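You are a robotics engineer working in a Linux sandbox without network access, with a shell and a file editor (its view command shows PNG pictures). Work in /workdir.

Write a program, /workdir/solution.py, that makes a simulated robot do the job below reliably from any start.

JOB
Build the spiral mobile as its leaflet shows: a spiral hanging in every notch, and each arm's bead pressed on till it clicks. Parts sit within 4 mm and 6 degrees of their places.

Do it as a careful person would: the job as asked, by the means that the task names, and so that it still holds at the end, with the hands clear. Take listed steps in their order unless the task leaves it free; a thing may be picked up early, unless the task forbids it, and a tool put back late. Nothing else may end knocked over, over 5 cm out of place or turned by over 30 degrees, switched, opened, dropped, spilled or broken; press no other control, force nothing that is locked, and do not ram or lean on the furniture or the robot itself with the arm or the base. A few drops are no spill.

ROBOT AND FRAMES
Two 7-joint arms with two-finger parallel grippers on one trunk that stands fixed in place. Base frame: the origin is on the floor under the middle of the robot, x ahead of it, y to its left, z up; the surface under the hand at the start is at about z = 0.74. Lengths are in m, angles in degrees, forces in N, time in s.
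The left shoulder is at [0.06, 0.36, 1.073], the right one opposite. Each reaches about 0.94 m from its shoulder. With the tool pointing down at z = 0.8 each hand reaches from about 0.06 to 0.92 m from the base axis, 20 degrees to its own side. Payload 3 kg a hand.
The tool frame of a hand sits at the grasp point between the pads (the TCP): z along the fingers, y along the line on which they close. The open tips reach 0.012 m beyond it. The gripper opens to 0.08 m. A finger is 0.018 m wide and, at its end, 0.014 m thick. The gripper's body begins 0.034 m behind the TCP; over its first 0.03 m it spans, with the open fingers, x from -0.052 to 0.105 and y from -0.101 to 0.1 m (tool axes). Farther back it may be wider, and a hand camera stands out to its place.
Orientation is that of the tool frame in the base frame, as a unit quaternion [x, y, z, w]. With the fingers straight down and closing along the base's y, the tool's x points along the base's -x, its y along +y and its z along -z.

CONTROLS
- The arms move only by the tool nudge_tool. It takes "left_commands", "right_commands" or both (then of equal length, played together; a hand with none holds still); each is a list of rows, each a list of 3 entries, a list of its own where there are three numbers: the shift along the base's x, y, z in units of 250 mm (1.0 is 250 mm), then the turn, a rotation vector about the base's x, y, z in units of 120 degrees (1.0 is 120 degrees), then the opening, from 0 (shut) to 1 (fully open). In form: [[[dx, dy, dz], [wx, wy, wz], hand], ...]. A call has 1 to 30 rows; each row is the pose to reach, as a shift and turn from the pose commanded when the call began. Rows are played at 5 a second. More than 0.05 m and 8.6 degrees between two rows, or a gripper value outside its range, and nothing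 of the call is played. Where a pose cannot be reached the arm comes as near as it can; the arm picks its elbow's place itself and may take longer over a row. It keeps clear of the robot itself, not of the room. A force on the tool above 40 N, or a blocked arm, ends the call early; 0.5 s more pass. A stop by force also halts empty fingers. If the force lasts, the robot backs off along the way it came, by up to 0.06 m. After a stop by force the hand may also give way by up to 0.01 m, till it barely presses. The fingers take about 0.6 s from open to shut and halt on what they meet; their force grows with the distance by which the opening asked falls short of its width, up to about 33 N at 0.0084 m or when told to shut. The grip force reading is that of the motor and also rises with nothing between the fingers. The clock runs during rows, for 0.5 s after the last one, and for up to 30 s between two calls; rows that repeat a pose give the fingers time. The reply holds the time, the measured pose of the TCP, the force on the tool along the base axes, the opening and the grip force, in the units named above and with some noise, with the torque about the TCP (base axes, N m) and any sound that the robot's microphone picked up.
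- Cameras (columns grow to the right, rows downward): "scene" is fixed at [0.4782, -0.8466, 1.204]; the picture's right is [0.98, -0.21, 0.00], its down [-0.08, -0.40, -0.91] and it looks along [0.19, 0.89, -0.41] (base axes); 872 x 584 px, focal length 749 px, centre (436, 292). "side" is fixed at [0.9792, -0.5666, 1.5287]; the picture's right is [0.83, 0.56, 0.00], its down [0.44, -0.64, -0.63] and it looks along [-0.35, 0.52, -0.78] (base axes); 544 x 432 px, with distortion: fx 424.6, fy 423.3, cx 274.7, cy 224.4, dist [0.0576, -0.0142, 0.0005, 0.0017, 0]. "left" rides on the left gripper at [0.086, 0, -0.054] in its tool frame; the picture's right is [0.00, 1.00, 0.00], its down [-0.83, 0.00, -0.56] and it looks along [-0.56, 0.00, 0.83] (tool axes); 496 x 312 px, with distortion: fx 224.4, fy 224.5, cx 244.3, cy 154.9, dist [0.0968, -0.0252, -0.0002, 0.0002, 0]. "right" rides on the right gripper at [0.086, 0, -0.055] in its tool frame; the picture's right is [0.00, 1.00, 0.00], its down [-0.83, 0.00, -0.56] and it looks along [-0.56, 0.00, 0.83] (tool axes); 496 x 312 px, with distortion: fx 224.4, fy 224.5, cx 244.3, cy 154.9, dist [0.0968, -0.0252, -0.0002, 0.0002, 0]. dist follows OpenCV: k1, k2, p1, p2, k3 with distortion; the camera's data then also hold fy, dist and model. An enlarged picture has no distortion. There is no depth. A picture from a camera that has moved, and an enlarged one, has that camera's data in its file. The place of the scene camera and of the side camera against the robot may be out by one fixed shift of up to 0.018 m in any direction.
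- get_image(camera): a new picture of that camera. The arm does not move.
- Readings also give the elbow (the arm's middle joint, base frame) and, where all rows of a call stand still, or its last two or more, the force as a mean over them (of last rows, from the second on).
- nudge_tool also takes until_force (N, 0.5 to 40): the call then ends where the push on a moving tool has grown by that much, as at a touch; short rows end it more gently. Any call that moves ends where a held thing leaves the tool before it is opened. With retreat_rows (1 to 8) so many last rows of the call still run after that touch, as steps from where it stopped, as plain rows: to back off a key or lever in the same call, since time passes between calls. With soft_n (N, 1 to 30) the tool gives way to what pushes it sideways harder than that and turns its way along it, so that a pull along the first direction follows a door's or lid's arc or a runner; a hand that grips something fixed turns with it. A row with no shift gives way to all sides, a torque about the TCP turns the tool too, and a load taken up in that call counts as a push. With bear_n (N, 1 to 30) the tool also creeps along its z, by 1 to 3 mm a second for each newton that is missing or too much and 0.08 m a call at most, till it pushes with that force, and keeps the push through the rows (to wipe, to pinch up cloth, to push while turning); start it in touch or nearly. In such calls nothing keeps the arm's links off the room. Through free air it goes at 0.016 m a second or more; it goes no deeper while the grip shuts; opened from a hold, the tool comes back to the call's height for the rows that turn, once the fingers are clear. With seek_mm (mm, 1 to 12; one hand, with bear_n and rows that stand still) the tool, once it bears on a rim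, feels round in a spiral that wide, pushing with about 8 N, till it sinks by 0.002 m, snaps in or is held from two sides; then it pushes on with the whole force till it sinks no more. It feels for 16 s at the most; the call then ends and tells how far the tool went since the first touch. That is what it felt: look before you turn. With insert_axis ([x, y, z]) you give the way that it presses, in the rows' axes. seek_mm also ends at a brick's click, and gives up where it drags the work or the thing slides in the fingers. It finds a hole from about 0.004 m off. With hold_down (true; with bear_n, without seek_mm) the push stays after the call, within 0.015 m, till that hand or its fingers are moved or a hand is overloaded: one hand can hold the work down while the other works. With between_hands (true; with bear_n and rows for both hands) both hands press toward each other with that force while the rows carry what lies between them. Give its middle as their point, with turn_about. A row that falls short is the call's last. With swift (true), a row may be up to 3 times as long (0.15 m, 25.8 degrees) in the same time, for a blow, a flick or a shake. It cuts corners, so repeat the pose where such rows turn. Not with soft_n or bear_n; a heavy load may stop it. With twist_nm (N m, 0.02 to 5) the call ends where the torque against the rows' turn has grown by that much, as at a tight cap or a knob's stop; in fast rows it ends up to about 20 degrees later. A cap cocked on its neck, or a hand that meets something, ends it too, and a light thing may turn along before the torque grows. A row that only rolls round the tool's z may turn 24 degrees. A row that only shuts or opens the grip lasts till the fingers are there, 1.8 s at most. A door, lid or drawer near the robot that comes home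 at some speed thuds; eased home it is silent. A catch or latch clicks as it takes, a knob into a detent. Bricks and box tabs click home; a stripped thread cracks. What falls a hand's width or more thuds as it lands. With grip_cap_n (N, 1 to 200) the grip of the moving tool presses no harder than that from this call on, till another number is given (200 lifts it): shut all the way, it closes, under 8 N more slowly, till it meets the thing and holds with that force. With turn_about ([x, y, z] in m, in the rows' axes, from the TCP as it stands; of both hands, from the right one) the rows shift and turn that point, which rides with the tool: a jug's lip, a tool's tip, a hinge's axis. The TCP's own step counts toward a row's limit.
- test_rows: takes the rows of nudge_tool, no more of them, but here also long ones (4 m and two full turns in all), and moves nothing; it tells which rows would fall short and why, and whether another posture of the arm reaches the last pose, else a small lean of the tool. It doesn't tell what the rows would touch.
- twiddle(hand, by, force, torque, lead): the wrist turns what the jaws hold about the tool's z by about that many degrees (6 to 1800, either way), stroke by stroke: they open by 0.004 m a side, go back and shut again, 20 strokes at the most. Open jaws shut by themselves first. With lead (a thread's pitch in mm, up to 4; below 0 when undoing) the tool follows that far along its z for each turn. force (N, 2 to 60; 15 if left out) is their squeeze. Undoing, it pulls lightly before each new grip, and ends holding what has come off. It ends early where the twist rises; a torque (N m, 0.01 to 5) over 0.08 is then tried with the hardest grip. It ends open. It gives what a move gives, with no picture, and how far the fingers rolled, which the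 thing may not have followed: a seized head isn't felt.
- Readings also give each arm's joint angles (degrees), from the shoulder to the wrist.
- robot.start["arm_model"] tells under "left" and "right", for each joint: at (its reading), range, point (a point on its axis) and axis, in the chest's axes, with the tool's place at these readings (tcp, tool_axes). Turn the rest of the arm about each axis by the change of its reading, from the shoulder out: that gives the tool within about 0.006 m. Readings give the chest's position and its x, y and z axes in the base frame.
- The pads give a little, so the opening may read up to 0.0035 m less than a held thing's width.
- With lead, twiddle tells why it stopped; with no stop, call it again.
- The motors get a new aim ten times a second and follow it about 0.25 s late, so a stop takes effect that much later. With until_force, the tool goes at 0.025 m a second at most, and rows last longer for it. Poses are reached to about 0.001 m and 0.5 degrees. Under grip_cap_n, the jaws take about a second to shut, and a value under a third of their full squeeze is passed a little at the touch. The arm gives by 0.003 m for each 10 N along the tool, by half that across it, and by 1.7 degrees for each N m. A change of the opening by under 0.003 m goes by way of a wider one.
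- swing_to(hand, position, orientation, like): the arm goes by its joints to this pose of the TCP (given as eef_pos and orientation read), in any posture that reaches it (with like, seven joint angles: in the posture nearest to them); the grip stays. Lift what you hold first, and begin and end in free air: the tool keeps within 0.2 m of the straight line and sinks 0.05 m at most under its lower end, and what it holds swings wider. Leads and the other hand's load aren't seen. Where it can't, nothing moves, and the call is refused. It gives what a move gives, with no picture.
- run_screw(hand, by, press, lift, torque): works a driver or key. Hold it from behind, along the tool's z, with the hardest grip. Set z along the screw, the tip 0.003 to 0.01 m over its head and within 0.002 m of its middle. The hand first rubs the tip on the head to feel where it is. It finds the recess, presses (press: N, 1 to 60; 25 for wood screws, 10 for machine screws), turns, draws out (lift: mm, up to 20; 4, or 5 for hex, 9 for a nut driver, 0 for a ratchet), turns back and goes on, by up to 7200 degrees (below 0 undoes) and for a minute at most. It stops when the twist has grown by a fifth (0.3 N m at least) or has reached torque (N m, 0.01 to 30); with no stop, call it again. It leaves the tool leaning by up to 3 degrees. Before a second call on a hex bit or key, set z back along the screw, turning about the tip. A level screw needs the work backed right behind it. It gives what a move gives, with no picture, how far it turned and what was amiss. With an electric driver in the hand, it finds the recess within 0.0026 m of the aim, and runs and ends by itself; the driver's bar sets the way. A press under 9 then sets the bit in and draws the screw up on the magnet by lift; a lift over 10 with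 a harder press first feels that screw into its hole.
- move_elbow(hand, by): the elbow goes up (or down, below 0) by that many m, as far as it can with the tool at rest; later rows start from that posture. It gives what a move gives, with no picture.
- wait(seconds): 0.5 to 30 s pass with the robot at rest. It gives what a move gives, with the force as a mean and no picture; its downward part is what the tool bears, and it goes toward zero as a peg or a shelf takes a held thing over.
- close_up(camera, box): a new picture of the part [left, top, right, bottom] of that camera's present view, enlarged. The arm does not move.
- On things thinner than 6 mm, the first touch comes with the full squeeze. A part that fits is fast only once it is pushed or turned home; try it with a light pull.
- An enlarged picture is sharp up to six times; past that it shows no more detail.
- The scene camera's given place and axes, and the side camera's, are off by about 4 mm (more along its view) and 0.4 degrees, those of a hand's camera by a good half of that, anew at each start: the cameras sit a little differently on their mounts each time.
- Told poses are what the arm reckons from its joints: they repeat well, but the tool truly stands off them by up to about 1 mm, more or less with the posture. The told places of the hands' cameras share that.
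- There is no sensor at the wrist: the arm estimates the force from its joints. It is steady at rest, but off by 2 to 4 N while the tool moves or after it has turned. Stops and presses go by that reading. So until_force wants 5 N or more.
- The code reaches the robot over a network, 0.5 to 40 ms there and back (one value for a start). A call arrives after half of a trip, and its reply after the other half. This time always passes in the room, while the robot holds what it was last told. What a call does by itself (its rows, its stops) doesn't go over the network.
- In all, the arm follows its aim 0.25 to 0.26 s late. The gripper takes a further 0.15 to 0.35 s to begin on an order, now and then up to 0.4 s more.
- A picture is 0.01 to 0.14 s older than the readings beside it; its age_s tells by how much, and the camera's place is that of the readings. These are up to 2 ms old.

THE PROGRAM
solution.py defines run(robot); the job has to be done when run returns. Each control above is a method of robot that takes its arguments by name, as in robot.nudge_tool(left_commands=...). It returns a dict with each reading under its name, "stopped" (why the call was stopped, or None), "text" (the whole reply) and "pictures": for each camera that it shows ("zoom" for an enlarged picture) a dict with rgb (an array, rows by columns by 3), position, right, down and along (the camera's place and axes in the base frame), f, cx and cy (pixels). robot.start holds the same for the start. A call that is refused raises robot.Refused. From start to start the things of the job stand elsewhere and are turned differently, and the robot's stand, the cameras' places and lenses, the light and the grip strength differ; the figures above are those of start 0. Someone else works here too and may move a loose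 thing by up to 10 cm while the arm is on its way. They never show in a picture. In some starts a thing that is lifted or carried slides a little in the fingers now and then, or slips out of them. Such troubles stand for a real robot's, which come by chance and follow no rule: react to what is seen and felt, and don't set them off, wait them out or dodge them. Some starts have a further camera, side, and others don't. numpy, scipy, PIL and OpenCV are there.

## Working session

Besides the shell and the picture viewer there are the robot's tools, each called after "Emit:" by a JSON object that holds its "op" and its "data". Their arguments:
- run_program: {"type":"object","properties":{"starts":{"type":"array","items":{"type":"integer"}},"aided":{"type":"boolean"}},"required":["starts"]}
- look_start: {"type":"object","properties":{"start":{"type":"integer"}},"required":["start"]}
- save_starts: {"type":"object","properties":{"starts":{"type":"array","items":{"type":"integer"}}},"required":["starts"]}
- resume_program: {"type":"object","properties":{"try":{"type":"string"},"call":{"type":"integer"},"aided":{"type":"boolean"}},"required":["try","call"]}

Start 0 reads:
time: 0.0
left_eef_pos: [0.6793, 0.1587, 1.0318]
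left_orientation: [0.0, 1.0, 0.0, 0.0]
left_force: [0.0, 0.0, 0.0]
left_moment: [0.0, 0.0, 0.0]
left_opening: 0.08
left_grip_force: 0.0
left_joint angles: [13.1, 19.8, 5.7, 97.7, -2.2, 62.6, 19.4]
left_elbow: [0.238, 0.3101, 1.3419]
right_eef_pos: [0.6276, -0.2794, 1.0285]
right_orientation: [0.0, 1.0, 0.0, 0.0]
right_force: [0.0, 0.0, 0.0]
right_moment: [0.0, 0.0, 0.0]
right_opening: 0.08
right_grip_force: 0.1
right_joint angles: [5.5, 6.7, 2.7, 116.5, -0.4, 56.8, 8.3]
right_elbow: [0.178, -0.3451, 1.377]
chest position: [0.0001, 0.0001, 1.073]
chest axes: [[1.0, 0.0004, 0.0], [-0.0004, 1.0, 0.0], [0.0, 0.0, 1.0]]
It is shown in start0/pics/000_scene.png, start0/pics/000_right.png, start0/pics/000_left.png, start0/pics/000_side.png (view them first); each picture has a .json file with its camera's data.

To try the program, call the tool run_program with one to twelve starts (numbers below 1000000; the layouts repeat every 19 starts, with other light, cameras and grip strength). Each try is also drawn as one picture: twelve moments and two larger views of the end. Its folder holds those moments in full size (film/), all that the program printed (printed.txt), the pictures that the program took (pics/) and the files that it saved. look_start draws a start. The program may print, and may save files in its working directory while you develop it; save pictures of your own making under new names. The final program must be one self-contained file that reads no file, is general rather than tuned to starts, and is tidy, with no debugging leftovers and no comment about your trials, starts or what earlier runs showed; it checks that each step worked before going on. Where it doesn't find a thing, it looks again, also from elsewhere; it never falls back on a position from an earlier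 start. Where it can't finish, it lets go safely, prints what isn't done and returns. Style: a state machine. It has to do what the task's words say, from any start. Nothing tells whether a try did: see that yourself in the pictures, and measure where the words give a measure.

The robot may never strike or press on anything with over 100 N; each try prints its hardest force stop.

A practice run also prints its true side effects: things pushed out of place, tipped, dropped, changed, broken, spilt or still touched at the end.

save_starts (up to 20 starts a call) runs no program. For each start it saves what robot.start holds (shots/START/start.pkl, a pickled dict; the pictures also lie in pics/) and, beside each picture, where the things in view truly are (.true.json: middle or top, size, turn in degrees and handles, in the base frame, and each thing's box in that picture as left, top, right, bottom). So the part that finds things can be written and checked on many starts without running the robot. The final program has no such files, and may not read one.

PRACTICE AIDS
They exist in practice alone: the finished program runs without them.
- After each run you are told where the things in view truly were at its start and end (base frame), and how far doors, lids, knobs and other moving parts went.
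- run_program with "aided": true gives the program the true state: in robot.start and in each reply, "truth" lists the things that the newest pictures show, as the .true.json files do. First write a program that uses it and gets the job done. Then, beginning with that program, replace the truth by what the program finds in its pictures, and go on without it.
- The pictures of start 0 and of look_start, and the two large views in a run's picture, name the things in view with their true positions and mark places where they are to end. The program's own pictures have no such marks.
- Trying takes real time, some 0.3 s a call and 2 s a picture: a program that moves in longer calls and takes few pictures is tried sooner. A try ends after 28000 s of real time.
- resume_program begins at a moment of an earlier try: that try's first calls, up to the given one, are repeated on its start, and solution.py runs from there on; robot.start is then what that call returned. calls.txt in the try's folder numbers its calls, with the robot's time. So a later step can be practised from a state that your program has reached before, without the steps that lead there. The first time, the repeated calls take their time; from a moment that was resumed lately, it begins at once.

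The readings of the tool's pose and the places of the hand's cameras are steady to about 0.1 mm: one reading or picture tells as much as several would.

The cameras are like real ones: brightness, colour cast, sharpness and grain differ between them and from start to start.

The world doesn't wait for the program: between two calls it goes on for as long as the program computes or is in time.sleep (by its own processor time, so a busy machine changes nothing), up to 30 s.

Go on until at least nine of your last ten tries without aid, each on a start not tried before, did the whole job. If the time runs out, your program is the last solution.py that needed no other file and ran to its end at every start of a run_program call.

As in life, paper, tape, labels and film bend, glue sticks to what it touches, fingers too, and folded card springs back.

```bash
cd /workdir; ls -laR . | head -60; for f in start0/pics/*.json; do echo $f; cat $f; echo; done; nproc; free -g; python3 -V
```

```text
.:
total 16
drwxr-xr-x  4 agent agent 4096 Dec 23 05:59 .
drwxr-xr-x 22 root  root  4096 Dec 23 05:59 ..
drwxr-xr-x  2 agent agent 4096 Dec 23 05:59 pics
drwxr-xr-x  3 agent agent 4096 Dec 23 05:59 start0

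./pics:
total 8
drwxr-xr-x 2 agent agent 4096 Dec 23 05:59 .
drwxr-xr-x 4 agent agent 4096 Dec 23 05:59 ..

./start0:
total 12
drwxr-xr-x 3 agent agent 4096 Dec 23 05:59 .
drwxr-xr-x 4 agent agent 4096 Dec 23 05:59 ..
drwxr-xr-x 2 agent agent 4096 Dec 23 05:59 pics

./start0/pics:
total 1564
drwxr-xr-x 2 agent agent   4096 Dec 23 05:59 .
drwxr-xr-x 3 agent agent   4096 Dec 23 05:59 ..
-rw-r--r-- 1 agent agent    275 Jan  1  1970 000_left.json
-rw-r--r-- 1 agent agent 218670 Jan  1  1970 000_left.png
-rw-r--r-- 1 agent agent    273 Jan  1  1970 000_right.json
-rw-r--r-- 1 agent agent 251979 Jan  1  1970 000_right.png
-rw-r--r-- 1 agent agent    196 Jan  1  1970 000_scene.json
-rw-r--r-- 1 agent agent 721741 Jan  1  1970 000_scene.png
-rw-r--r-- 1 agent agent    275 Jan  1  1970 000_side.json
-rw-r--r-- 1 agent agent 374325 Jan  1  1970 000_side.png
start0/pics/000_left.json
{"position": [0.593, 0.1587, 1.0863], "right": [-0.0003, 1.0, -0.0008], "down": [0.8261, 0.0006, 0.5636], "along": [0.5636, -0.0006, -0.8261], "f": 224.4, "cx": 244.3, "cy": 154.9, "fy": 224.5, "dist": [0.0968, -0.0252, -0.0002, 0.0002, 0], "model": "radial", "age_s": 0.024}
start0/pics/000_right.json
{"position": [0.5418, -0.2793, 1.0834], "right": [0.0003, 1.0, -0.0005], "down": [0.8267, 0.0, 0.5626], "along": [0.5626, -0.0006, -0.8267], "f": 224.4, "cx": 244.3, "cy": 154.9, "fy": 224.5, "dist": [0.0968, -0.0252, -0.0002, 0.0002, 0], "model": "radial", "age_s": 0.039}
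start0/pics/000_scene.json
{"position": [0.4782, -0.8466, 1.204], "right": [0.9783, -0.2073, 0.0], "down": [-0.0845, -0.3991, -0.913], "along": [0.1892, 0.8932, -0.408], "f": 748.8, "cx": 436.0, "cy": 292.0, "age_s": 0.116}
start0/pics/000_side.json
{"position": [0.9792, -0.5666, 1.5287], "right": [0.8274, 0.5616, 0.0], "down": [0.4353, -0.6413, -0.6319], "along": [-0.3549, 0.5228, -0.775], "f": 424.6, "cx": 274.7, "cy": 224.4, "fy": 423.3, "dist": [0.0576, -0.0142, 0.0005, 0.0017, 0], "model": "radial", "age_s": 0.058}
2
               total        used        free      shared  buff/cache   available
Mem:               3           0           3           0           0           3
Swap:              0           0           0
Python 3.13.15
```

View /workdir/start0/pics/000_scene.png

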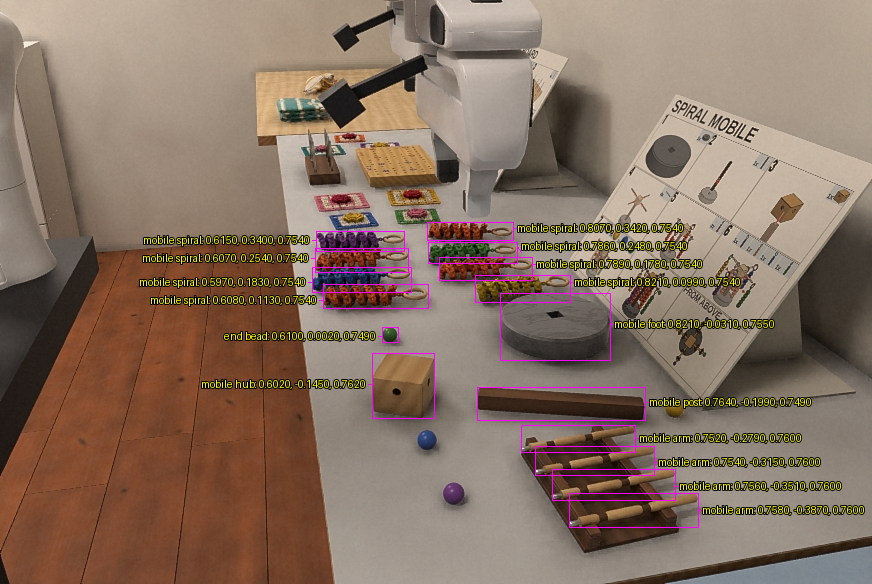

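View /workdir/start0/pics/000_right.png

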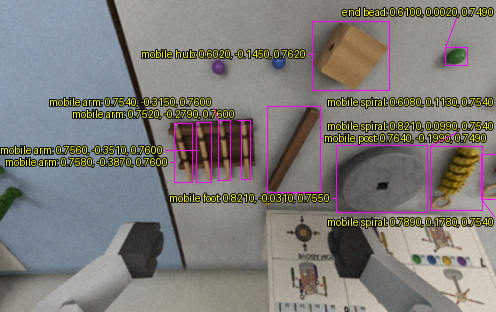

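View /workdir/start0/pics/000_left.png

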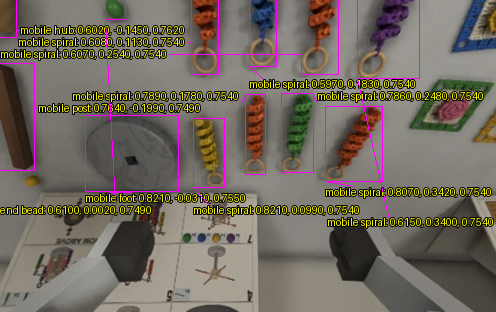

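View /workdir/start0/pics/000_side.png

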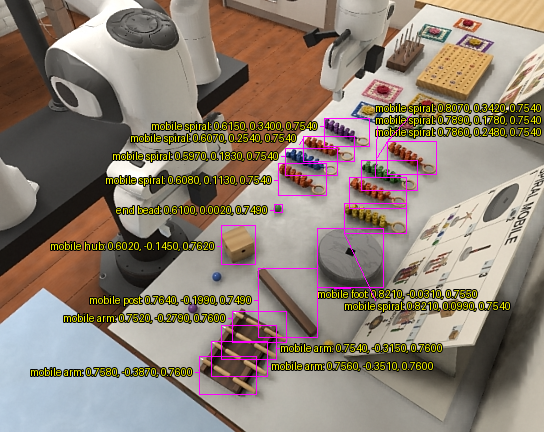

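Emit:
{"op": "save_starts", "data": {"starts": [0,1,2,3,4,5,6,7,8,9,10,11,12,13,14,15,16,17,18]}}

```text
shots/0: start.pkl, pics/000_scene.true.json, pics/000_right.true.json, pics/000_left.true.json, pics/000_side.true.json
shots/1: start.pkl, pics/000_scene.true.json, pics/000_right.true.json, pics/000_left.true.json, pics/000_side.true.json
shots/2: start.pkl, pics/000_scene.true.json, pics/000_right.true.json, pics/000_left.true.json, pics/000_side.true.json
shots/3: start.pkl, pics/000_scene.true.json, pics/000_right.true.json, pics/000_left.true.json, pics/000_side.true.json
shots/4: start.pkl, pics/000_scene.true.json, pics/000_right.true.json, pics/000_left.true.json, pics/000_side.true.json
shots/5: start.pkl, pics/000_scene.true.json, pics/000_right.true.json, pics/000_left.true.json, pics/000_side.true.json
shots/6: start.pkl, pics/000_scene.true.json, pics/000_right.true.json, pics/000_left.true.json, pics/000_side.true.json
shots/7: start.pkl, pics/000_scene.true.json, pics/000_right.true.json, pics/000_left.true.json, pics/000_side.true.json
shots/8: start.pkl, pics/000_scene.true.json, pics/000_right.true.json, pics/000_left.true.json, pics/000_side.true.json
shots/9: start.pkl, pics/000_scene.true.json, pics/000_right.true.json, pics/000_left.true.json, pics/000_side.true.json
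shots/10: start.pkl, pics/000_scene.true.json, pics/000_right.true.json, pics/000_left.true.json, pics/000_side.true.json
shots/11: start.pkl, pics/000_scene.true.json, pics/000_right.true.json, pics/000_left.true.json, pics/000_side.true.json
shots/12: start.pkl, pics/000_scene.true.json, pics/000_right.true.json, pics/000_left.true.json, pics/000_side.true.json
shots/13: start.pkl, pics/000_scene.true.json, pics/000_right.true.json, pics/000_left.true.json, pics/000_side.true.json
shots/14: start.pkl, pics/000_scene.true.json, pics/000_right.true.json, pics/000_left.true.json, pics/000_side.true.json
shots/15: start.pkl, pics/000_scene.true.json, pics/000_right.true.json, pics/000_left.true.json, pics/000_side.true.json
shots/16: start.pkl, pics/000_scene.true.json, pics/000_right.true.json, pics/000_left.true.json, pics/000_side.true.json
shots/17: start.pkl, pics/000_scene.true.json, pics/000_right.true.json, pics/000_left.true.json, pics/000_side.true.json
shots/18: start.pkl, pics/000_scene.true.json, pics/000_right.true.json, pics/000_left.true.json, pics/000_side.true.json
```

```bash
cd /workdir; ls shots/0 shots/0/pics; cat shots/0/pics/000_scene.true.json; echo; python3 -c "
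import pickle
s=pickle.load(open('shots/0/start.pkl','rb'))
for k,v in s.items():
    if k=='pictures':
        for c,p in v.items(): print(c,{kk:(vv if kk!='rgb' else vv.shape) for kk,vv in p.items()})
    else: print(k,repr(v))
"; pip list 2>/dev/null
```

```text
shots/0:
pics
start.pkl

shots/0/pics:
000_left.json
000_left.png
000_left.true.json
000_right.json
000_right.png
000_right.true.json
000_scene.json
000_scene.png
000_scene.true.json
000_side.json
000_side.png
000_side.true.json
{"time_s": 0.0, "things": [{"name": "mobile foot", "centre": [0.821, -0.031, 0.755], "size": [0.14, 0.14, 0.03], "yaw": -84.0, "tilt": 0, "foot_top_z": [0.74, 0.77], "box": [500, 293, 610, 360]}, {"name": "mobile post", "centre": [0.764, -0.199, 0.749], "size": [0.018, 0.018, 0.178], "yaw": -109.0, "tilt": 90, "foot_top_z": [0.74, 0.758], "box": [477, 387, 645, 420]}, {"name": "mobile hub", "centre": [0.602, -0.145, 0.762], "size": [0.056, 0.056, 0.044], "yaw": 63.0, "tilt": 0, "foot_top_z": [0.74, 0.784], "box": [372, 353, 434, 418]}, {"name": "mobile arm", "centre": [0.752, -0.279, 0.76], "size": [0.008, 0.008, 0.121], "yaw": -86.0, "tilt": 90, "foot_top_z": [0.755, 0.765], "box": [521, 425, 635, 452]}, {"name": "mobile spiral", "centre": [0.608, 0.113, 0.754], "size": [0.035, 0.028, 0.148], "yaw": -97.0, "tilt": 90, "foot_top_z": [0.74, 0.767], "box": [323, 284, 428, 308]}, {"name": "mobile spiral", "centre": [0.786, 0.248, 0.754], "size": [0.035, 0.028, 0.148], "yaw": -92.0, "tilt": 90, "foot_top_z": [0.74, 0.767], "box": [428, 242, 517, 263]}, {"name": "mobile arm", "centre": [0.754, -0.315, 0.76], "size": [0.008, 0.008, 0.121], "yaw": -86.0, "tilt": 90, "foot_top_z": [0.755, 0.765], "box": [535, 446, 654, 475]}, {"name": "mobile spiral", "centre": [0.789, 0.178, 0.754], "size":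 [0.035, 0.028, 0.148], "yaw": -89.0, "tilt": 90, "foot_top_z": [0.74, 0.767], "box": [439, 257, 532, 280]}, {"name": "mobile spiral", "centre": [0.597, 0.183, 0.754], "size": [0.035, 0.028, 0.148], "yaw": -89.0, "tilt": 90, "foot_top_z": [0.74, 0.767], "box": [312, 267, 411, 292]}, {"name": "mobile arm", "centre": [0.756, -0.351, 0.76], "size": [0.008, 0.008, 0.121], "yaw": -86.0, "tilt": 90, "foot_top_z": [0.755, 0.765], "box": [552, 469, 675, 500]}, {"name": "mobile spiral", "centre": [0.607, 0.254, 0.754], "size": [0.035, 0.028, 0.148], "yaw": -87.0, "tilt": 90, "foot_top_z": [0.74, 0.767], "box": [315, 248, 408, 272]}, {"name": "mobile spiral", "centre": [0.821, 0.099, 0.754], "size": [0.035, 0.028, 0.148], "yaw": -85.0, "tilt": 90, "foot_top_z": [0.74, 0.767], "box": [475, 275, 570, 302]}, {"name": "mobile arm", "centre": [0.758, -0.387, 0.76], "size": [0.008, 0.008, 0.121], "yaw": -86.0, "tilt": 90, "foot_top_z": [0.755, 0.765], "box": [569, 493, 698, 527]}, {"name": "mobile spiral", "centre": [0.807, 0.342, 0.754], "size": [0.035, 0.028, 0.148], "yaw": -104.0, "tilt": 90, "foot_top_z": [0.74, 0.767], "box": [427, 222, 513, 240]}, {"name": "mobile spiral", "centre": [0.615, 0.34, 0.754], "size": [0.035, 0.028, 0.148], "yaw": -97.0, "tilt": 90, "foot_top_z": [0.74, 0.767], "box": [316, 231, 404, 251]}, {"name": "end bead", "centre": [0.61, 0.002, 0.749], "size": [0.02, 0.02, 0.017], "yaw": -48.0, "tilt": 0, "foot_top_z": [0.74, 0.757], "box": [382, 327, 398, 342]}]}
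stopped None
text 'time: 0.0\nleft_eef_pos: [0.6793, 0.1587, 1.0318]\nleft_orientation: [0.0, 1.0, 0.0, 0.0]\nleft_force: [0.0, 0.0, 0.0]\nleft_moment: [0.0, 0.0, 0.0]\nleft_opening: 0.08\nleft_grip_force: 0.0\nleft_joint angles: [13.1, 19.8, 5.7, 97.7, -2.2, 62.6, 19.4]\nleft_elbow: [0.238, 0.3101, 1.3419]\nright_eef_pos: [0.6276, -0.2794, 1.0285]\nright_orientation: [0.0, 1.0, 0.0, 0.0]\nright_force: [0.0, 0.0, 0.0]\nright_moment: [0.0, 0.0, 0.0]\nright_opening: 0.08\nright_grip_force: 0.1\nright_joint angles: [5.5, 6.7, 2.7, 116.5, -0.4, 56.8, 8.3]\nright_elbow: [0.178, -0.3451, 1.377]\nchest position: [0.0001, 0.0001, 1.073]\nchest axes: [[1.0, 0.0004, 0.0], [-0.0004, 1.0, 0.0], [0.0, 0.0, 1.0]]'
time 0.0
left_eef_pos [0.6793, 0.1587, 1.0318]
left_orientation [0.0, 1.0, 0.0, 0.0]
left_force [0.0, 0.0, 0.0]
left_moment [0.0, 0.0, 0.0]
left_opening 0.08
left_grip_force 0.0
left_joint angles [13.1, 19.8, 5.7, 97.7, -2.2, 62.6, 19.4]
left_elbow [0.238, 0.3101, 1.3419]
right_eef_pos [0.6276, -0.2794, 1.0285]
right_orientation [0.0, 1.0, 0.0, 0.0]
right_force [0.0, 0.0, 0.0]
right_moment [0.0, 0.0, 0.0]
right_opening 0.08
right_grip_force 0.1
right_joint angles [5.5, 6.7, 2.7, 116.5, -0.4, 56.8, 8.3]
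right_elbow [0.178, -0.3451, 1.377]
chest position [0.0001, 0.0001, 1.073]
chest axes [[1.0, 0.0004, 0.0], [-0.0004, 1.0, 0.0], [0.0, 0.0, 1.0]]
scene {'position': array([ 0.4782, -0.8466,  1.204 ]), 'right': array([ 0.9783, -0.2073,  0.    ]), 'down': array([-0.0845, -0.3991, -0.913 ]), 'along': array([ 0.1892,  0.8932, -0.408 ]), 'f': 748.8, 'cx': 436.0, 'cy': 292.0, 'age_s': 0.116, 'rgb': (584, 872, 3)}
right {'position': array([ 0.5418, -0.2793,  1.0834]), 'right': array([ 3.e-04,  1.e+00, -5.e-04]), 'down': array([0.8267, 0.    , 0.5626]), 'along': array([ 5.626e-01, -6.000e-04, -8.267e-01]), 'f': 224.4, 'cx': 244.3, 'cy': 154.9, 'fy': 224.5, 'dist': array([ 0.0968, -0.0252, -0.0002,  0.0002,  0.    ]), 'model': 'radial', 'age_s': 0.039, 'rgb': (312, 496, 3)}
left {'position': array([0.593 , 0.1587, 1.0863]), 'right': array([-3.e-04,  1.e+00, -8.e-04]), 'down': array([8.261e-01, 6.000e-04, 5.636e-01]), 'along': array([ 5.636e-01, -6.000e-04, -8.261e-01]), 'f': 224.4, 'cx': 244.3, 'cy': 154.9, 'fy': 224.5, 'dist': array([ 0.0968, -0.0252, -0.0002,  0.0002,  0.    ]), 'model': 'radial', 'age_s': 0.024, 'rgb': (312, 496, 3)}
side {'position': array([ 0.9792, -0.5666,  1.5287]), 'right': array([0.8274, 0.5616, 0.    ]), 'down': array([ 0.4353, -0.6413, -0.6319]), 'along': array([-0.3549,  0.5228, -0.775 ]), 'f': 424.6, 'cx': 274.7, 'cy': 224.4, 'fy': 423.3, 'dist': array([ 0.0576, -0.0142,  0.0005,  0.0017,  0.    ]), 'model': 'radial', 'age_s': 0.058, 'rgb': (432, 544, 3)}
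arm_model {'left': {'at': [13.05, 19.85, 5.66, 97.66, -2.18, 62.56, 19.39], 'range': [[-164.0, 164.0], [-99.0, 99.0], [-164.0, 164.0], [6.0, 174.0], [-164.0, 164.0], [-33.0, 179.0], [-209.0, 119.0]], 'point': [[0.06, 0.36, 0.0], [0.06, 0.36, 0.0], [0.1645, 0.3358, 0.2972], [0.2379, 0.3104, 0.2694], [0.5963, 0.1877, 0.1658], [0.5963, 0.1877, 0.1658], [0.6794, 0.1585, 0.0589]], 'axis': [[0.0, 0.0, -1.0], [0.2259, 0.9742, 0.0], [-0.3307, 0.0767, -0.9406], [0.3151, 0.9485, -0.0335], [-0.8375, 0.2945, 0.4602], [0.3319, 0.9433, 0.0003], [-0.0008, -0.0001, 1.0]], 'slides': [False, False, False, False, False, False, False], 'tcp': [0.6795, 0.1585, -0.0411], 'tool_axes': [[-1.0, -0.0001, -0.0008], [-0.0001, 1.0, 0.0001], [0.0008, 0.0001, -1.0]]}, 'right': {'at': [5.45, 6.74, 2.69, 116.52, -0.36, 56.77, 8.34], 'range': [[-164.0, 164.0], [-99.0, 99.0], [-164.0, 164.0], [6.0, 174.0], [-164.0, 164.0], [-33.0, 179.0], [-209.0, 119.0]], 'point': [[0.06, -0.36, 0.0], [0.06, -0.36, 0.0], [0.0969, -0.3565, 0.3138], [0.178, -0.3449, 0.3041], [0.5406, -0.2923, 0.1626], [0.5406, -0.2923, 0.1626], [0.6276, -0.2796, 0.0556]], 'axis': [[0.0, 0.0, 1.0], [-0.095, 0.9955, 0.0], [0.1168, 0.0111, 0.9931], [-0.1413, 0.99, 0.0055], [0.8275, 0.1211, -0.5483], [-0.1447, 0.9895, 0.0003], [-0.0004, 0.0002, -1.0]], 'slides': [False, False, False, False, False, False, False], 'tcp': [0.6276, -0.2795, -0.0444], 'tool_axes': [[-1.0, 0.0004, 0.0004], [0.0004, 1.0, 0.0002], [-0.0004, 0.0002, -1.0]]}}
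```

```bash
cd /workdir; mkdir -p dev; cat > dev/mont.py <<'E'
import sys, cv2, numpy as np
def mont(files, out, cols=2, scale=1.0, labels=True):
    ims=[cv2.imread(f) for f in files]
    ims=[cv2.resize(i,None,fx=scale,fy=scale,interpolation=cv2.INTER_AREA if scale<1 else cv2.INTER_CUBIC) for i in ims]
    h=max(i.shape[0] for i in ims); w=max(i.shape[1] for i in ims)
    rows=(len(ims)+cols-1)//cols
    M=np.zeros((rows*h,cols*w,3),np.uint8)
    for k,i in enumerate(ims):
        r,c=divmod(k,cols); M[r*h:r*h+i.shape[0],c*w:c*w+i.shape[1]]=i
        if labels: cv2.putText(M,files[k][-28:],(c*w+3,r*h+12),cv2.FONT_HERSHEY_SIMPLEX,0.4,(0,255,255),1)
    cv2.imwrite(out,M)
if __name__=='__main__':
    mont(sys.argv[4:],sys.argv[1],int(sys.argv[2]),float(sys.argv[3]))
E
python3 dev/mont.py /tmp/m.png 3 0.7 shots/{1,2,3,4,5,6,7,8,9}/pics/000_scene.png
python3 - <<'E'
import json,pickle,glob
for s in range(19):
    st=pickle.load(open(f'/workdir/shots/{s}/start.pkl','rb'))
    th={}
    for f in glob.glob(f'/workdir/shots/{s}/pics/*.true.json'):
        for t in json.load(open(f))['things']:
            th[(t['name'],tuple(t['centre']))]=t
    print('==',s,list(st['pictures']),st['left_eef_pos'],st['right_eef_pos'],st['chest position'],st['pictures']['scene']['position'], st['pictures']['left']['f'], st['pictures']['left']['rgb'].shape)
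    names=sorted(set(k[0] for k in th))
    for n in names:
        L=[t for k,t in th.items() if k[0]==n]
        print('  ',n,L[0]['size'],' '.join(f"({t['centre'][0]:.2f},{t['centre'][1]:.2f},{t['centre'][2]:.3f}|{t['yaw']:.0f})" for t in L))
E
```

```text
== 0 ['scene', 'right', 'left', 'side'] [0.6793, 0.1587, 1.0318] [0.6276, -0.2794, 1.0285] [0.0001, 0.0001, 1.073] [ 0.4782 -0.8466  1.204 ] 224.4 (312, 496, 3)
   end bead [0.02, 0.02, 0.017] (0.61,0.00,0.749|-48)
   mobile arm [0.008, 0.008, 0.121] (0.75,-0.28,0.760|-86) (0.75,-0.32,0.760|-86) (0.76,-0.35,0.760|-86) (0.76,-0.39,0.760|-86)
   mobile foot [0.14, 0.14, 0.03] (0.82,-0.03,0.755|-84)
   mobile hub [0.056, 0.056, 0.044] (0.60,-0.14,0.762|63)
   mobile post [0.018, 0.018, 0.178] (0.76,-0.20,0.749|-109)
   mobile spiral [0.035, 0.028, 0.148] (0.61,0.11,0.754|-97) (0.79,0.25,0.754|-92) (0.79,0.18,0.754|-89) (0.60,0.18,0.754|-89) (0.61,0.25,0.754|-87) (0.82,0.10,0.754|-85) (0.81,0.34,0.754|-104) (0.61,0.34,0.754|-97)
== 1 ['scene', 'right', 'left', 'side'] [0.5321, 0.1739, 1.0691] [0.5006, -0.3312, 0.9977] [-0.0002, -0.0002, 1.0729] [0.1341 0.6621 1.2141] 224.4 (312, 496, 3)
   end bead [0.02, 0.02, 0.017] (0.57,-0.01,0.749|23)
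   mobile arm [0.008, 0.008, 0.121] (0.77,-0.31,0.760|-104) (0.76,-0.34,0.760|-104) (0.75,-0.38,0.760|-104) (0.74,-0.41,0.760|-104)
   mobile foot [0.14, 0.14, 0.03] (0.75,-0.06,0.755|-123)
   mobile hub [0.056, 0.056, 0.044] (0.62,-0.35,0.762|89)
   mobile post [0.018, 0.018, 0.178] (0.59,-0.22,0.749|-73)
   mobile spiral [0.035, 0.028, 0.148] (0.55,0.07,0.754|-95) (0.83,0.20,0.754|-91) (0.78,0.13,0.754|-90) (0.55,0.14,0.754|-89) (0.59,0.20,0.754|-92) (0.75,0.07,0.754|-90) (0.79,0.28,0.754|-113) (0.61,0.28,0.754|-113)
== 2 ['scene', 'right', 'left', 'side'] [0.4521, 0.2591, 1.0511] [0.4977, -0.2069, 1.0362] [-0.0, -0.0, 1.0731] [ 0.0892 -0.6313  1.0805] 224.4 (312, 496, 3)
   end bead [0.02, 0.02, 0.017] (0.58,-0.11,0.749|-99)
   mobile arm [0.008, 0.008, 0.121] (0.83,-0.21,0.760|-109) (0.82,-0.24,0.760|-109) (0.81,-0.28,0.760|-109) (0.80,-0.31,0.760|-109)
   mobile foot [0.14, 0.14, 0.03] (0.77,0.04,0.755|114)
   mobile hub [0.056, 0.056, 0.044] (0.65,-0.21,0.762|100)
   mobile post [0.018, 0.018, 0.178] (0.78,-0.11,0.749|-106)
   mobile spiral [0.035, 0.028, 0.148] (0.63,0.18,0.754|-87) (0.79,0.29,0.754|-91) (0.80,0.24,0.754|-90) (0.62,0.24,0.754|-94) (0.61,0.30,0.754|-95) (0.81,0.18,0.754|-92) (0.88,0.37,0.754|-115) (0.65,0.38,0.754|-92)
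== 3 ['scene', 'right', 'left', 'side'] [0.4947, 0.1842, 0.9903] [0.5139, -0.2194, 1.0163] [-0.0001, -0.0, 1.0729] [ 0.1583 -0.7807  1.1213] 224.4 (312, 496, 3)
   end bead [0.02, 0.02, 0.017] (0.78,-0.09,0.749|-46)
   mobile arm [0.008, 0.008, 0.121] (0.69,-0.22,0.760|-76) (0.69,-0.26,0.760|-76) (0.70,-0.29,0.760|-76) (0.71,-0.33,0.760|-76)
   mobile foot [0.14, 0.14, 0.03] (0.63,0.02,0.755|100)
   mobile hub [0.056, 0.056, 0.044] (0.49,-0.15,0.762|123)
   mobile post [0.018, 0.018, 0.178] (0.65,-0.12,0.749|-111)
   mobile spiral [0.035, 0.028, 0.148] (0.50,0.15,0.754|-82) (0.71,0.30,0.754|-86) (0.69,0.23,0.754|-83) (0.49,0.24,0.754|-98) (0.51,0.32,0.754|-88) (0.69,0.15,0.754|-89) (0.74,0.38,0.754|-74) (0.54,0.41,0.754|-66)
== 4 ['scene', 'right', 'left', 'side'] [0.5331, 0.2424, 1.0197] [0.5984, -0.1854, 1.0117] [0.0, 0.0002, 1.073] [0.3991 0.9622 1.0912] 224.4 (312, 496, 3)
   end bead [0.02, 0.02, 0.017] (0.54,0.11,0.749|-26)
   mobile arm [0.008, 0.008, 0.121] (0.74,-0.18,0.760|-98) (0.74,-0.21,0.760|-98) (0.73,-0.25,0.760|-98) (0.73,-0.29,0.760|-98)
   mobile foot [0.14, 0.14, 0.03] (0.69,0.06,0.755|68)
   mobile hub [0.056, 0.056, 0.044] (0.61,-0.16,0.762|73)
   mobile post [0.018, 0.018, 0.178] (0.69,-0.09,0.749|-95)
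   mobile spiral [0.035, 0.028, 0.148] (0.56,0.22,0.754|-90) (0.77,0.35,0.754|-91) (0.74,0.28,0.754|-89) (0.57,0.28,0.754|-84) (0.58,0.35,0.754|-92) (0.74,0.22,0.754|-91) (0.79,0.43,0.754|-86) (0.57,0.44,0.754|-113)
== 5 ['scene', 'right', 'left', 'side'] [0.5139, 0.2551, 1.0811] [0.6526, -0.1747, 1.0209] [-0.0001, 0.0001, 1.073] [0.2279 0.9179 1.2475] 224.4 (312, 496, 3)
   end bead [0.02, 0.02, 0.017] (0.56,0.06,0.749|-104)
   mobile arm [0.008, 0.008, 0.121] (0.57,-0.17,0.760|-58) (0.59,-0.20,0.760|-58) (0.61,-0.23,0.760|-58) (0.63,-0.26,0.760|-58)
   mobile foot [0.14, 0.14, 0.03] (0.69,0.07,0.755|177)
   mobile hub [0.056, 0.056, 0.044] (0.86,-0.28,0.762|-102)
   mobile post [0.018, 0.018, 0.178] (0.59,-0.07,0.749|-97)
   mobile spiral [0.035, 0.028, 0.148] (0.53,0.21,0.754|-83) (0.69,0.35,0.754|-90) (0.70,0.30,0.754|-91) (0.51,0.29,0.754|-85) (0.50,0.36,0.754|-91) (0.70,0.22,0.754|-90) (0.74,0.43,0.754|-74) (0.51,0.43,0.754|-90)
== 6 ['scene', 'right', 'left', 'side'] [0.4138, 0.3138, 1.0113] [0.6109, -0.1614, 1.0556] [-0.0001, 0.0001, 1.0731] [ 0.2397 -0.6267  1.2755] 224.4 (312, 496, 3)
   end bead [0.02, 0.02, 0.017] (0.74,0.14,0.749|-168)
   mobile arm [0.008, 0.008, 0.121] (0.66,-0.11,0.760|-95) (0.65,-0.15,0.760|-95) (0.65,-0.19,0.760|-95) (0.65,-0.22,0.760|-95)
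   mobile foot [0.14, 0.14, 0.03] (0.60,0.14,0.755|-98)
   mobile hub [0.056, 0.056, 0.044] (0.48,-0.21,0.762|-112)
   mobile post [0.018, 0.018, 0.178] (0.69,-0.01,0.749|-71)
   mobile spiral [0.035, 0.028, 0.148] (0.49,0.26,0.754|-89) (0.74,0.40,0.754|-98) (0.70,0.34,0.754|-90) (0.51,0.33,0.754|-85) (0.56,0.39,0.754|-89) (0.72,0.28,0.754|-89) (0.73,0.51,0.754|-99) (0.55,0.47,0.754|-74)
== 7 ['scene', 'right', 'left', 'side'] [0.4449, 0.3018, 1.0264] [0.5444, -0.1262, 1.0251] [-0.0001, 0.0001, 1.073] [ 0.2653 -0.7154  1.2947] 224.4 (312, 496, 3)
   end bead [0.02, 0.02, 0.017] (0.51,0.01,0.749|-144)
   mobile arm [0.008, 0.008, 0.121] (0.77,-0.13,0.760|-65) (0.79,-0.16,0.760|-65) (0.80,-0.19,0.760|-65) (0.82,-0.22,0.760|-65)
   mobile foot [0.14, 0.14, 0.03] (0.73,0.04,0.755|90)
   mobile hub [0.056, 0.056, 0.044] (0.46,-0.19,0.762|30)
   mobile post [0.018, 0.018, 0.178] (0.67,-0.06,0.749|-92)
   mobile spiral [0.035, 0.028, 0.148] (0.50,0.16,0.754|-92) (0.71,0.35,0.754|-93) (0.72,0.29,0.754|-92) (0.50,0.26,0.754|-112) (0.51,0.35,0.754|-96) (0.70,0.17,0.754|-98) (0.71,0.46,0.754|-83) (0.53,0.46,0.754|-80)
== 8 ['scene', 'right', 'left', 'side'] [0.4408, 0.2715, 0.9872] [0.5867, -0.2162, 1.0489] [0.0001, 0.0, 1.0731] [0.0019 1.1335 1.1006] 224.4 (312, 496, 3)
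   end bead [0.02, 0.02, 0.017] (0.60,-0.14,0.749|-42)
   mobile arm [0.008, 0.008, 0.121] (0.71,-0.12,0.760|-93) (0.71,-0.15,0.760|-93) (0.71,-0.19,0.760|-93) (0.71,-0.23,0.760|-93)
   mobile foot [0.14, 0.14, 0.03] (0.77,0.09,0.755|90)
   mobile hub [0.056, 0.056, 0.044] (0.57,-0.22,0.762|108)
   mobile post [0.018, 0.018, 0.178] (0.69,-0.03,0.749|-96)
   mobile spiral [0.035, 0.028, 0.148] (0.58,0.12,0.754|-84) (0.85,0.35,0.754|-87) (0.78,0.28,0.754|-88) (0.60,0.29,0.754|-91) (0.57,0.35,0.754|-88) (0.74,0.20,0.754|-92) (0.79,0.44,0.754|-98) (0.56,0.41,0.754|-88)
== 9 ['scene', 'right', 'left', 'side'] [0.5182, 0.2369, 1.0956] [0.5344, -0.1996, 1.0433] [-0.0001, 0.0001, 1.073] [ 0.2674 -1.1613  1.2439] 224.4 (312, 496, 3)
   end bead [0.02, 0.02, 0.017] (0.48,-0.40,0.749|-167)
   mobile arm [0.008, 0.008, 0.121] (0.66,-0.24,0.760|-86) (0.67,-0.28,0.760|-86) (0.67,-0.31,0.760|-86) (0.67,-0.35,0.760|-86)
   mobile foot [0.14, 0.14, 0.03] (0.67,-0.00,0.755|-78)
   mobile hub [0.056, 0.056, 0.044] (0.50,-0.30,0.762|156)
   mobile post [0.018, 0.018, 0.178] (0.66,-0.20,0.749|-90)
   mobile spiral [0.035, 0.028, 0.148] (0.53,0.12,0.754|-85) (0.69,0.25,0.754|-94) (0.70,0.18,0.754|-86) (0.52,0.20,0.754|-89) (0.49,0.26,0.754|-86) (0.70,0.12,0.754|-90) (0.69,0.34,0.754|-95) (0.51,0.36,0.754|-117)
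== 10 ['scene', 'right', 'left', 'side'] [0.5339, 0.1867, 1.0342] [0.5104, -0.2777, 1.0944] [-0.0001, -0.0, 1.0728] [0.4705 0.8934 1.0602] 224.4 (312, 496, 3)
   end bead [0.02, 0.02, 0.017] (0.68,-0.25,0.749|130)
   mobile arm [0.008, 0.008, 0.121] (0.81,-0.25,0.760|-105) (0.80,-0.28,0.760|-105) (0.79,-0.32,0.760|-105) (0.78,-0.35,0.760|-105)
   mobile foot [0.14, 0.14, 0.03] (0.79,-0.05,0.755|84)
   mobile hub [0.056, 0.056, 0.044] (0.66,-0.32,0.762|20)
   mobile post [0.018, 0.018, 0.178] (0.78,-0.17,0.749|-78)
   mobile spiral [0.035, 0.028, 0.148] (0.61,0.13,0.754|-97) (0.81,0.25,0.754|-85) (0.80,0.19,0.754|-90) (0.60,0.20,0.754|-91) (0.64,0.26,0.754|-88) (0.81,0.13,0.754|-88) (0.82,0.34,0.754|-102) (0.65,0.36,0.754|-70)
== 11 ['scene', 'right', 'left', 'side'] [0.4801, 0.2675, 1.041] [0.5302, -0.2313, 0.9973] [-0.0002, 0.0, 1.0729] [ 0.2391 -0.7301  1.1889] 224.4 (312, 496, 3)
   end bead [0.02, 0.02, 0.017] (0.55,0.09,0.749|-153)
   mobile arm [0.008, 0.008, 0.121] (0.66,-0.18,0.760|-61) (0.68,-0.21,0.760|-61) (0.70,-0.24,0.760|-61) (0.71,-0.27,0.760|-61)
   mobile foot [0.14, 0.14, 0.03] (0.70,0.07,0.755|-3)
   mobile hub [0.056, 0.056, 0.044] (0.49,-0.16,0.762|171)
   mobile post [0.018, 0.018, 0.178] (0.63,-0.09,0.749|-96)
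   mobile spiral [0.035, 0.028, 0.148] (0.53,0.15,0.754|-86) (0.70,0.36,0.754|-90) (0.70,0.28,0.754|-95) (0.51,0.22,0.754|-93) (0.51,0.31,0.754|-71) (0.67,0.21,0.754|-92) (0.78,0.41,0.754|-87) (0.58,0.46,0.754|-91)
== 12 ['scene', 'right', 'left', 'side'] [0.5113, 0.2432, 1.0794] [0.5174, -0.1416, 1.0696] [-0.0, 0.0001, 1.0731] [0.2899 0.914  1.0869] 224.4 (312, 496, 3)
   end bead [0.02, 0.02, 0.017] (0.52,0.08,0.749|-107)
   mobile arm [0.008, 0.008, 0.121] (0.78,-0.17,0.760|-126) (0.76,-0.20,0.760|-126) (0.74,-0.23,0.760|-126) (0.71,-0.26,0.760|-126)
   mobile foot [0.14, 0.14, 0.03] (0.63,0.06,0.755|103)
   mobile hub [0.056, 0.056, 0.044] (0.60,-0.19,0.762|-71)
   mobile post [0.018, 0.018, 0.178] (0.69,-0.08,0.749|-91)
   mobile spiral [0.035, 0.028, 0.148] (0.58,0.20,0.754|-90) (0.76,0.35,0.754|-92) (0.75,0.28,0.754|-92) (0.57,0.28,0.754|-79) (0.57,0.36,0.754|-93) (0.76,0.20,0.754|-96) (0.81,0.42,0.754|-84) (0.60,0.46,0.754|-95)
== 13 ['scene', 'right', 'left', 'side'] [0.5503, 0.2365, 1.0717] [0.5654, -0.2245, 0.9897] [0.0001, -0.0, 1.073] [0.2137 0.8523 1.1818] 224.4 (312, 496, 3)
   end bead [0.02, 0.02, 0.017] (0.57,-0.05,0.749|-54)
   mobile arm [0.008, 0.008, 0.121] (0.76,-0.15,0.760|-65) (0.77,-0.18,0.760|-65) (0.79,-0.22,0.760|-65) (0.80,-0.25,0.760|-65)
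   mobile foot [0.14, 0.14, 0.03] (0.80,0.07,0.755|-39)
   mobile hub [0.056, 0.056, 0.044] (0.60,-0.25,0.762|71)
   mobile post [0.018, 0.018, 0.178] (0.80,-0.08,0.749|-90)
   mobile spiral [0.035, 0.028, 0.148] (0.60,0.21,0.754|-93) (0.90,0.35,0.754|-80) (0.80,0.29,0.754|-90) (0.61,0.30,0.754|-87) (0.60,0.36,0.754|-89) (0.79,0.21,0.754|-90) (0.87,0.45,0.754|-91) (0.68,0.47,0.754|-75)
== 14 ['scene', 'right', 'left', 'side'] [0.5681, 0.3442, 1.0838] [0.5794, -0.2051, 0.999] [0.0, 0.0, 1.0729] [0.3854 0.9626 1.1286] 224.4 (312, 496, 3)
   end bead [0.02, 0.02, 0.017] (0.46,0.05,0.749|-111)
   mobile arm [0.008, 0.008, 0.121] (0.68,-0.14,0.760|-82) (0.69,-0.18,0.760|-82) (0.69,-0.21,0.760|-82) (0.69,-0.25,0.760|-82)
   mobile foot [0.14, 0.14, 0.03] (0.58,0.03,0.755|-94)
   mobile hub [0.056, 0.056, 0.044] (0.49,-0.11,0.762|-141)
   mobile post [0.018, 0.018, 0.178] (0.70,-0.09,0.749|-95)
   mobile spiral [0.035, 0.028, 0.148] (0.52,0.18,0.754|-100) (0.71,0.34,0.754|-93) (0.69,0.28,0.754|-85) (0.49,0.29,0.754|-96) (0.50,0.36,0.754|-97) (0.69,0.21,0.754|-85) (0.74,0.46,0.754|-114) (0.54,0.47,0.754|-94)
== 15 ['scene', 'right', 'left', 'side'] [0.5306, 0.266, 1.0037] [0.5499, -0.2204, 1.0799] [0.0002, 0.0, 1.0729] [0.0969 0.8766 1.1113] 224.4 (312, 496, 3)
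   end bead [0.02, 0.02, 0.017] (0.58,0.11,0.749|-161)
   mobile arm [0.008, 0.008, 0.121] (0.73,-0.18,0.760|-97) (0.73,-0.21,0.760|-97) (0.72,-0.25,0.760|-97) (0.72,-0.28,0.760|-97)
   mobile foot [0.14, 0.14, 0.03] (0.69,0.09,0.755|-3)
   mobile hub [0.056, 0.056, 0.044] (0.47,-0.18,0.762|10)
   mobile post [0.018, 0.018, 0.178] (0.67,-0.04,0.749|-79)
   mobile spiral [0.035, 0.028, 0.148] (0.52,0.21,0.754|-73) (0.73,0.36,0.754|-89) (0.69,0.31,0.754|-88) (0.50,0.30,0.754|-89) (0.52,0.35,0.754|-90) (0.70,0.24,0.754|-86) (0.71,0.43,0.754|-87) (0.51,0.44,0.754|-82)
== 16 ['scene', 'right', 'left', 'side'] [0.6263, 0.1697, 1.0277] [0.6287, -0.2819, 1.0635] [0.0001, -0.0, 1.0731] [ 0.0596 -0.6201  1.2153] 224.4 (312, 496, 3)
   end bead [0.02, 0.02, 0.017] (0.66,-0.13,0.749|-110)
   mobile arm [0.008, 0.008, 0.121] (0.87,-0.22,0.760|-106) (0.86,-0.26,0.760|-106) (0.85,-0.29,0.760|-106) (0.84,-0.33,0.760|-106)
   mobile foot [0.14, 0.14, 0.03] (0.81,-0.01,0.755|162)
   mobile hub [0.056, 0.056, 0.044] (0.65,-0.26,0.762|-22)
   mobile post [0.018, 0.018, 0.178] (0.81,-0.15,0.749|-81)
   mobile spiral [0.035, 0.028, 0.148] (0.63,0.05,0.754|-87) (0.82,0.30,0.754|-81) (0.79,0.23,0.754|-89) (0.62,0.20,0.754|-86) (0.61,0.30,0.754|-95) (0.83,0.17,0.754|-92) (0.82,0.40,0.754|-101) (0.64,0.39,0.754|-61)
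== 17 ['scene', 'right', 'left', 'side'] [0.4808, 0.1828, 1.0203] [0.5411, -0.238, 1.0061] [0.0, 0.0001, 1.0729] [ 0.2768 -1.2024  1.3098] 224.4 (312, 496, 3)
   end bead [0.02, 0.02, 0.017] (0.77,-0.39,0.749|-85)
   mobile arm [0.008, 0.008, 0.121] (0.65,-0.22,0.760|-80) (0.65,-0.25,0.760|-80) (0.66,-0.29,0.760|-80) (0.67,-0.32,0.760|-80)
   mobile foot [0.14, 0.14, 0.03] (0.61,-0.04,0.755|-50)
   mobile hub [0.056, 0.056, 0.044] (0.50,-0.33,0.762|20)
   mobile post [0.018, 0.018, 0.178] (0.65,-0.17,0.749|-90)
   mobile spiral [0.035, 0.028, 0.148] (0.51,0.12,0.754|-86) (0.70,0.25,0.754|-97) (0.72,0.17,0.754|-91) (0.50,0.19,0.754|-91) (0.52,0.26,0.754|-89) (0.68,0.11,0.754|-83) (0.75,0.33,0.754|-97) (0.57,0.37,0.754|-72)
== 18 ['scene', 'right', 'left', 'side'] [0.4922, 0.3342, 1.0409] [0.6163, -0.1396, 1.0391] [-0.0, 0.0, 1.0729] [ 0.1751 -0.7208  1.2077] 224.4 (312, 496, 3)
   end bead [0.02, 0.02, 0.017] (0.66,-0.03,0.749|-42)
   mobile arm [0.008, 0.008, 0.121] (0.71,-0.13,0.760|-90) (0.71,-0.17,0.760|-90) (0.71,-0.21,0.760|-90) (0.71,-0.24,0.760|-90)
   mobile foot [0.14, 0.14, 0.03] (0.77,0.10,0.755|170)
   mobile hub [0.056, 0.056, 0.044] (0.75,-0.34,0.762|41)
   mobile post [0.018, 0.018, 0.178] (0.70,-0.08,0.749|-95)
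   mobile spiral [0.035, 0.028, 0.148] (0.58,0.23,0.754|-86) (0.78,0.35,0.754|-84) (0.74,0.29,0.754|-91) (0.57,0.30,0.754|-90) (0.58,0.37,0.754|-91) (0.76,0.22,0.754|-89) (0.81,0.43,0.754|-95) (0.62,0.47,0.754|-79)
```

View /tmp/m.png

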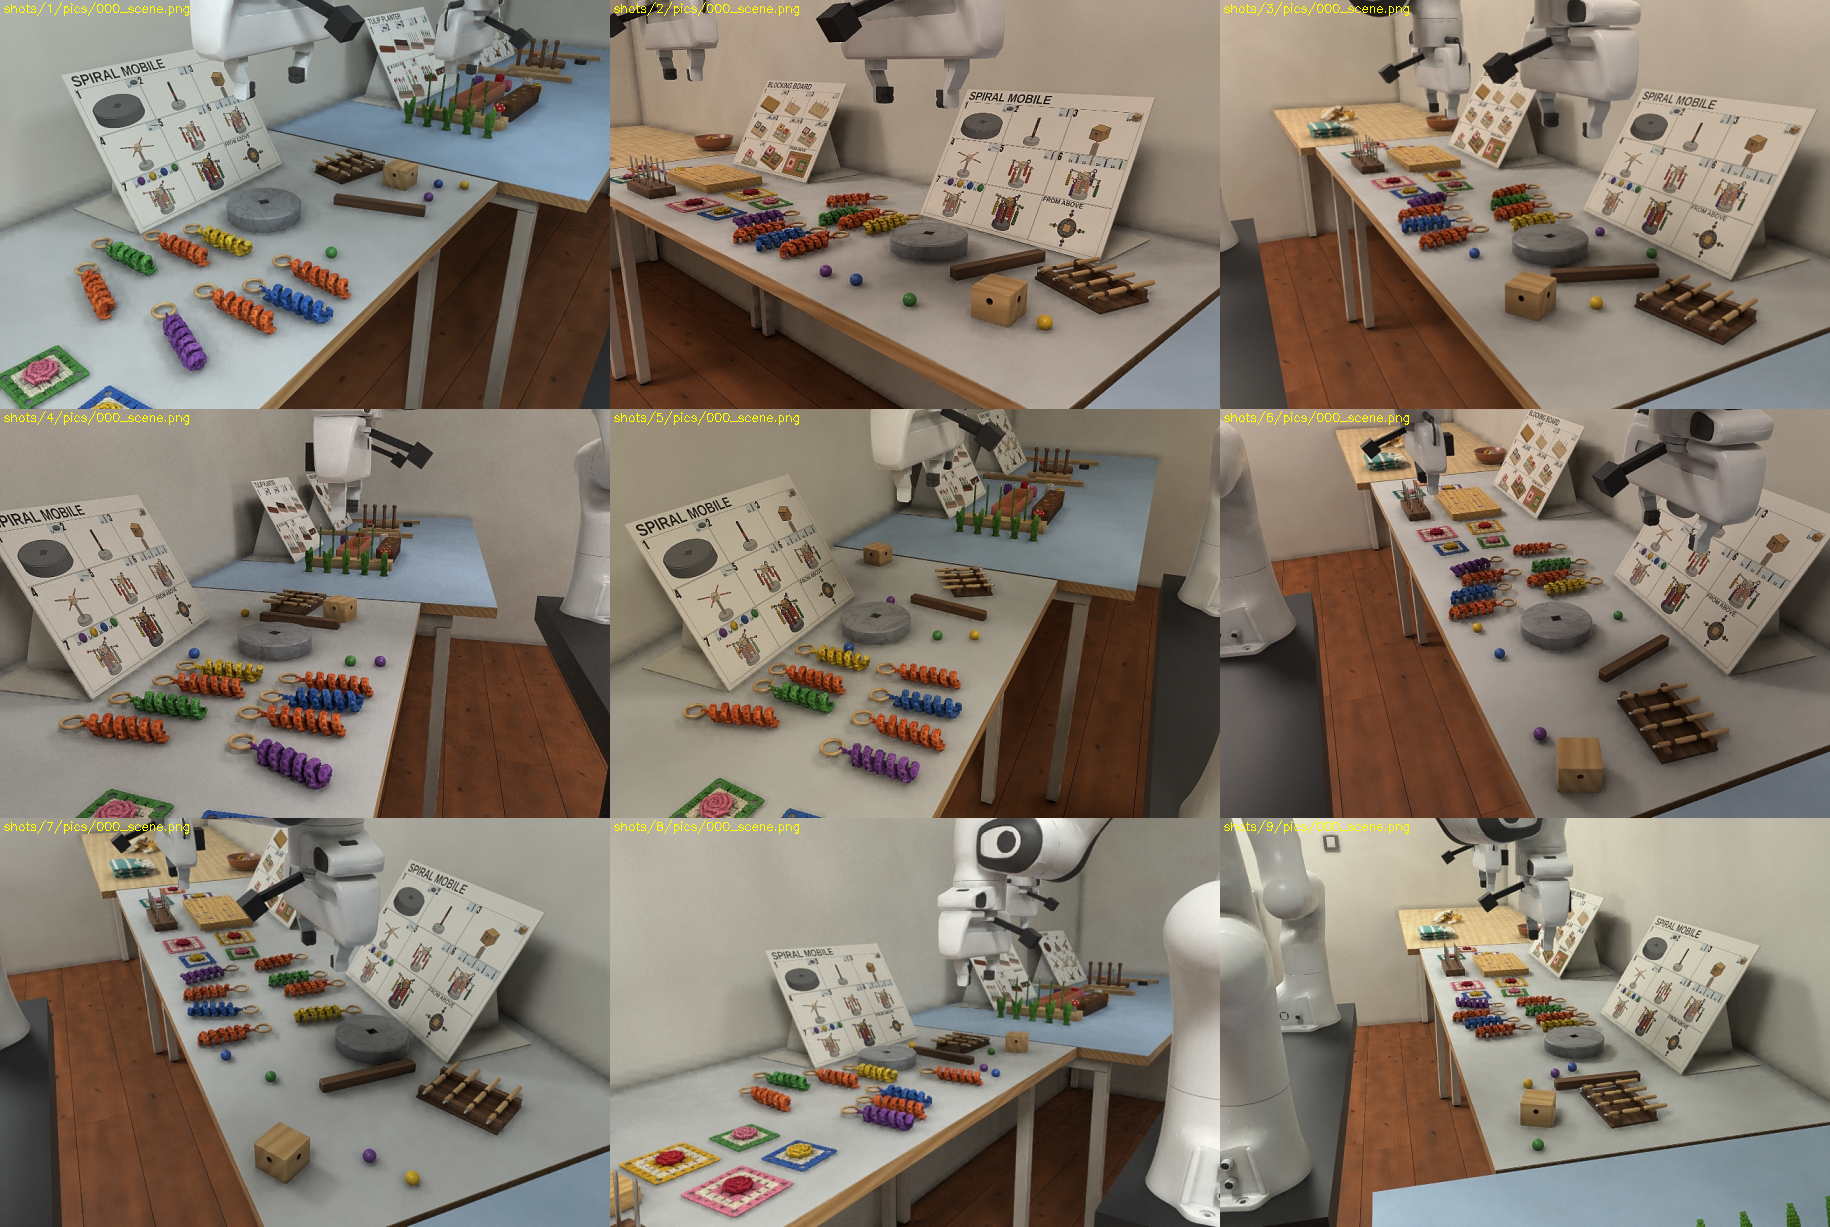

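```bash
cd /workdir; cat > solution.py <<'E'
import numpy as np, cv2
def run(robot):
    def z(cam,box,name):
        r=robot.close_up(camera=cam,box=box)
        p=r['pictures']['zoom']
        print(name,p['rgb'].shape,{k:v for k,v in p.items() if k!='rgb'})
        print(r['text'])
    z('scene',[440,120,780,370],'leaf')
    for r in range(3):
        for c in range(3):
            x=490+c*88-r*25; y=135+r*65+c*8
            z('scene',[x,y,x+115,y+90],'p')
    z('scene',[600,360,780,460],'rack')
    z('scene',[500,380,660,480],'hub')
    z('scene',[200,260,460,380],'spi')
E
```

```text
(no output)
```

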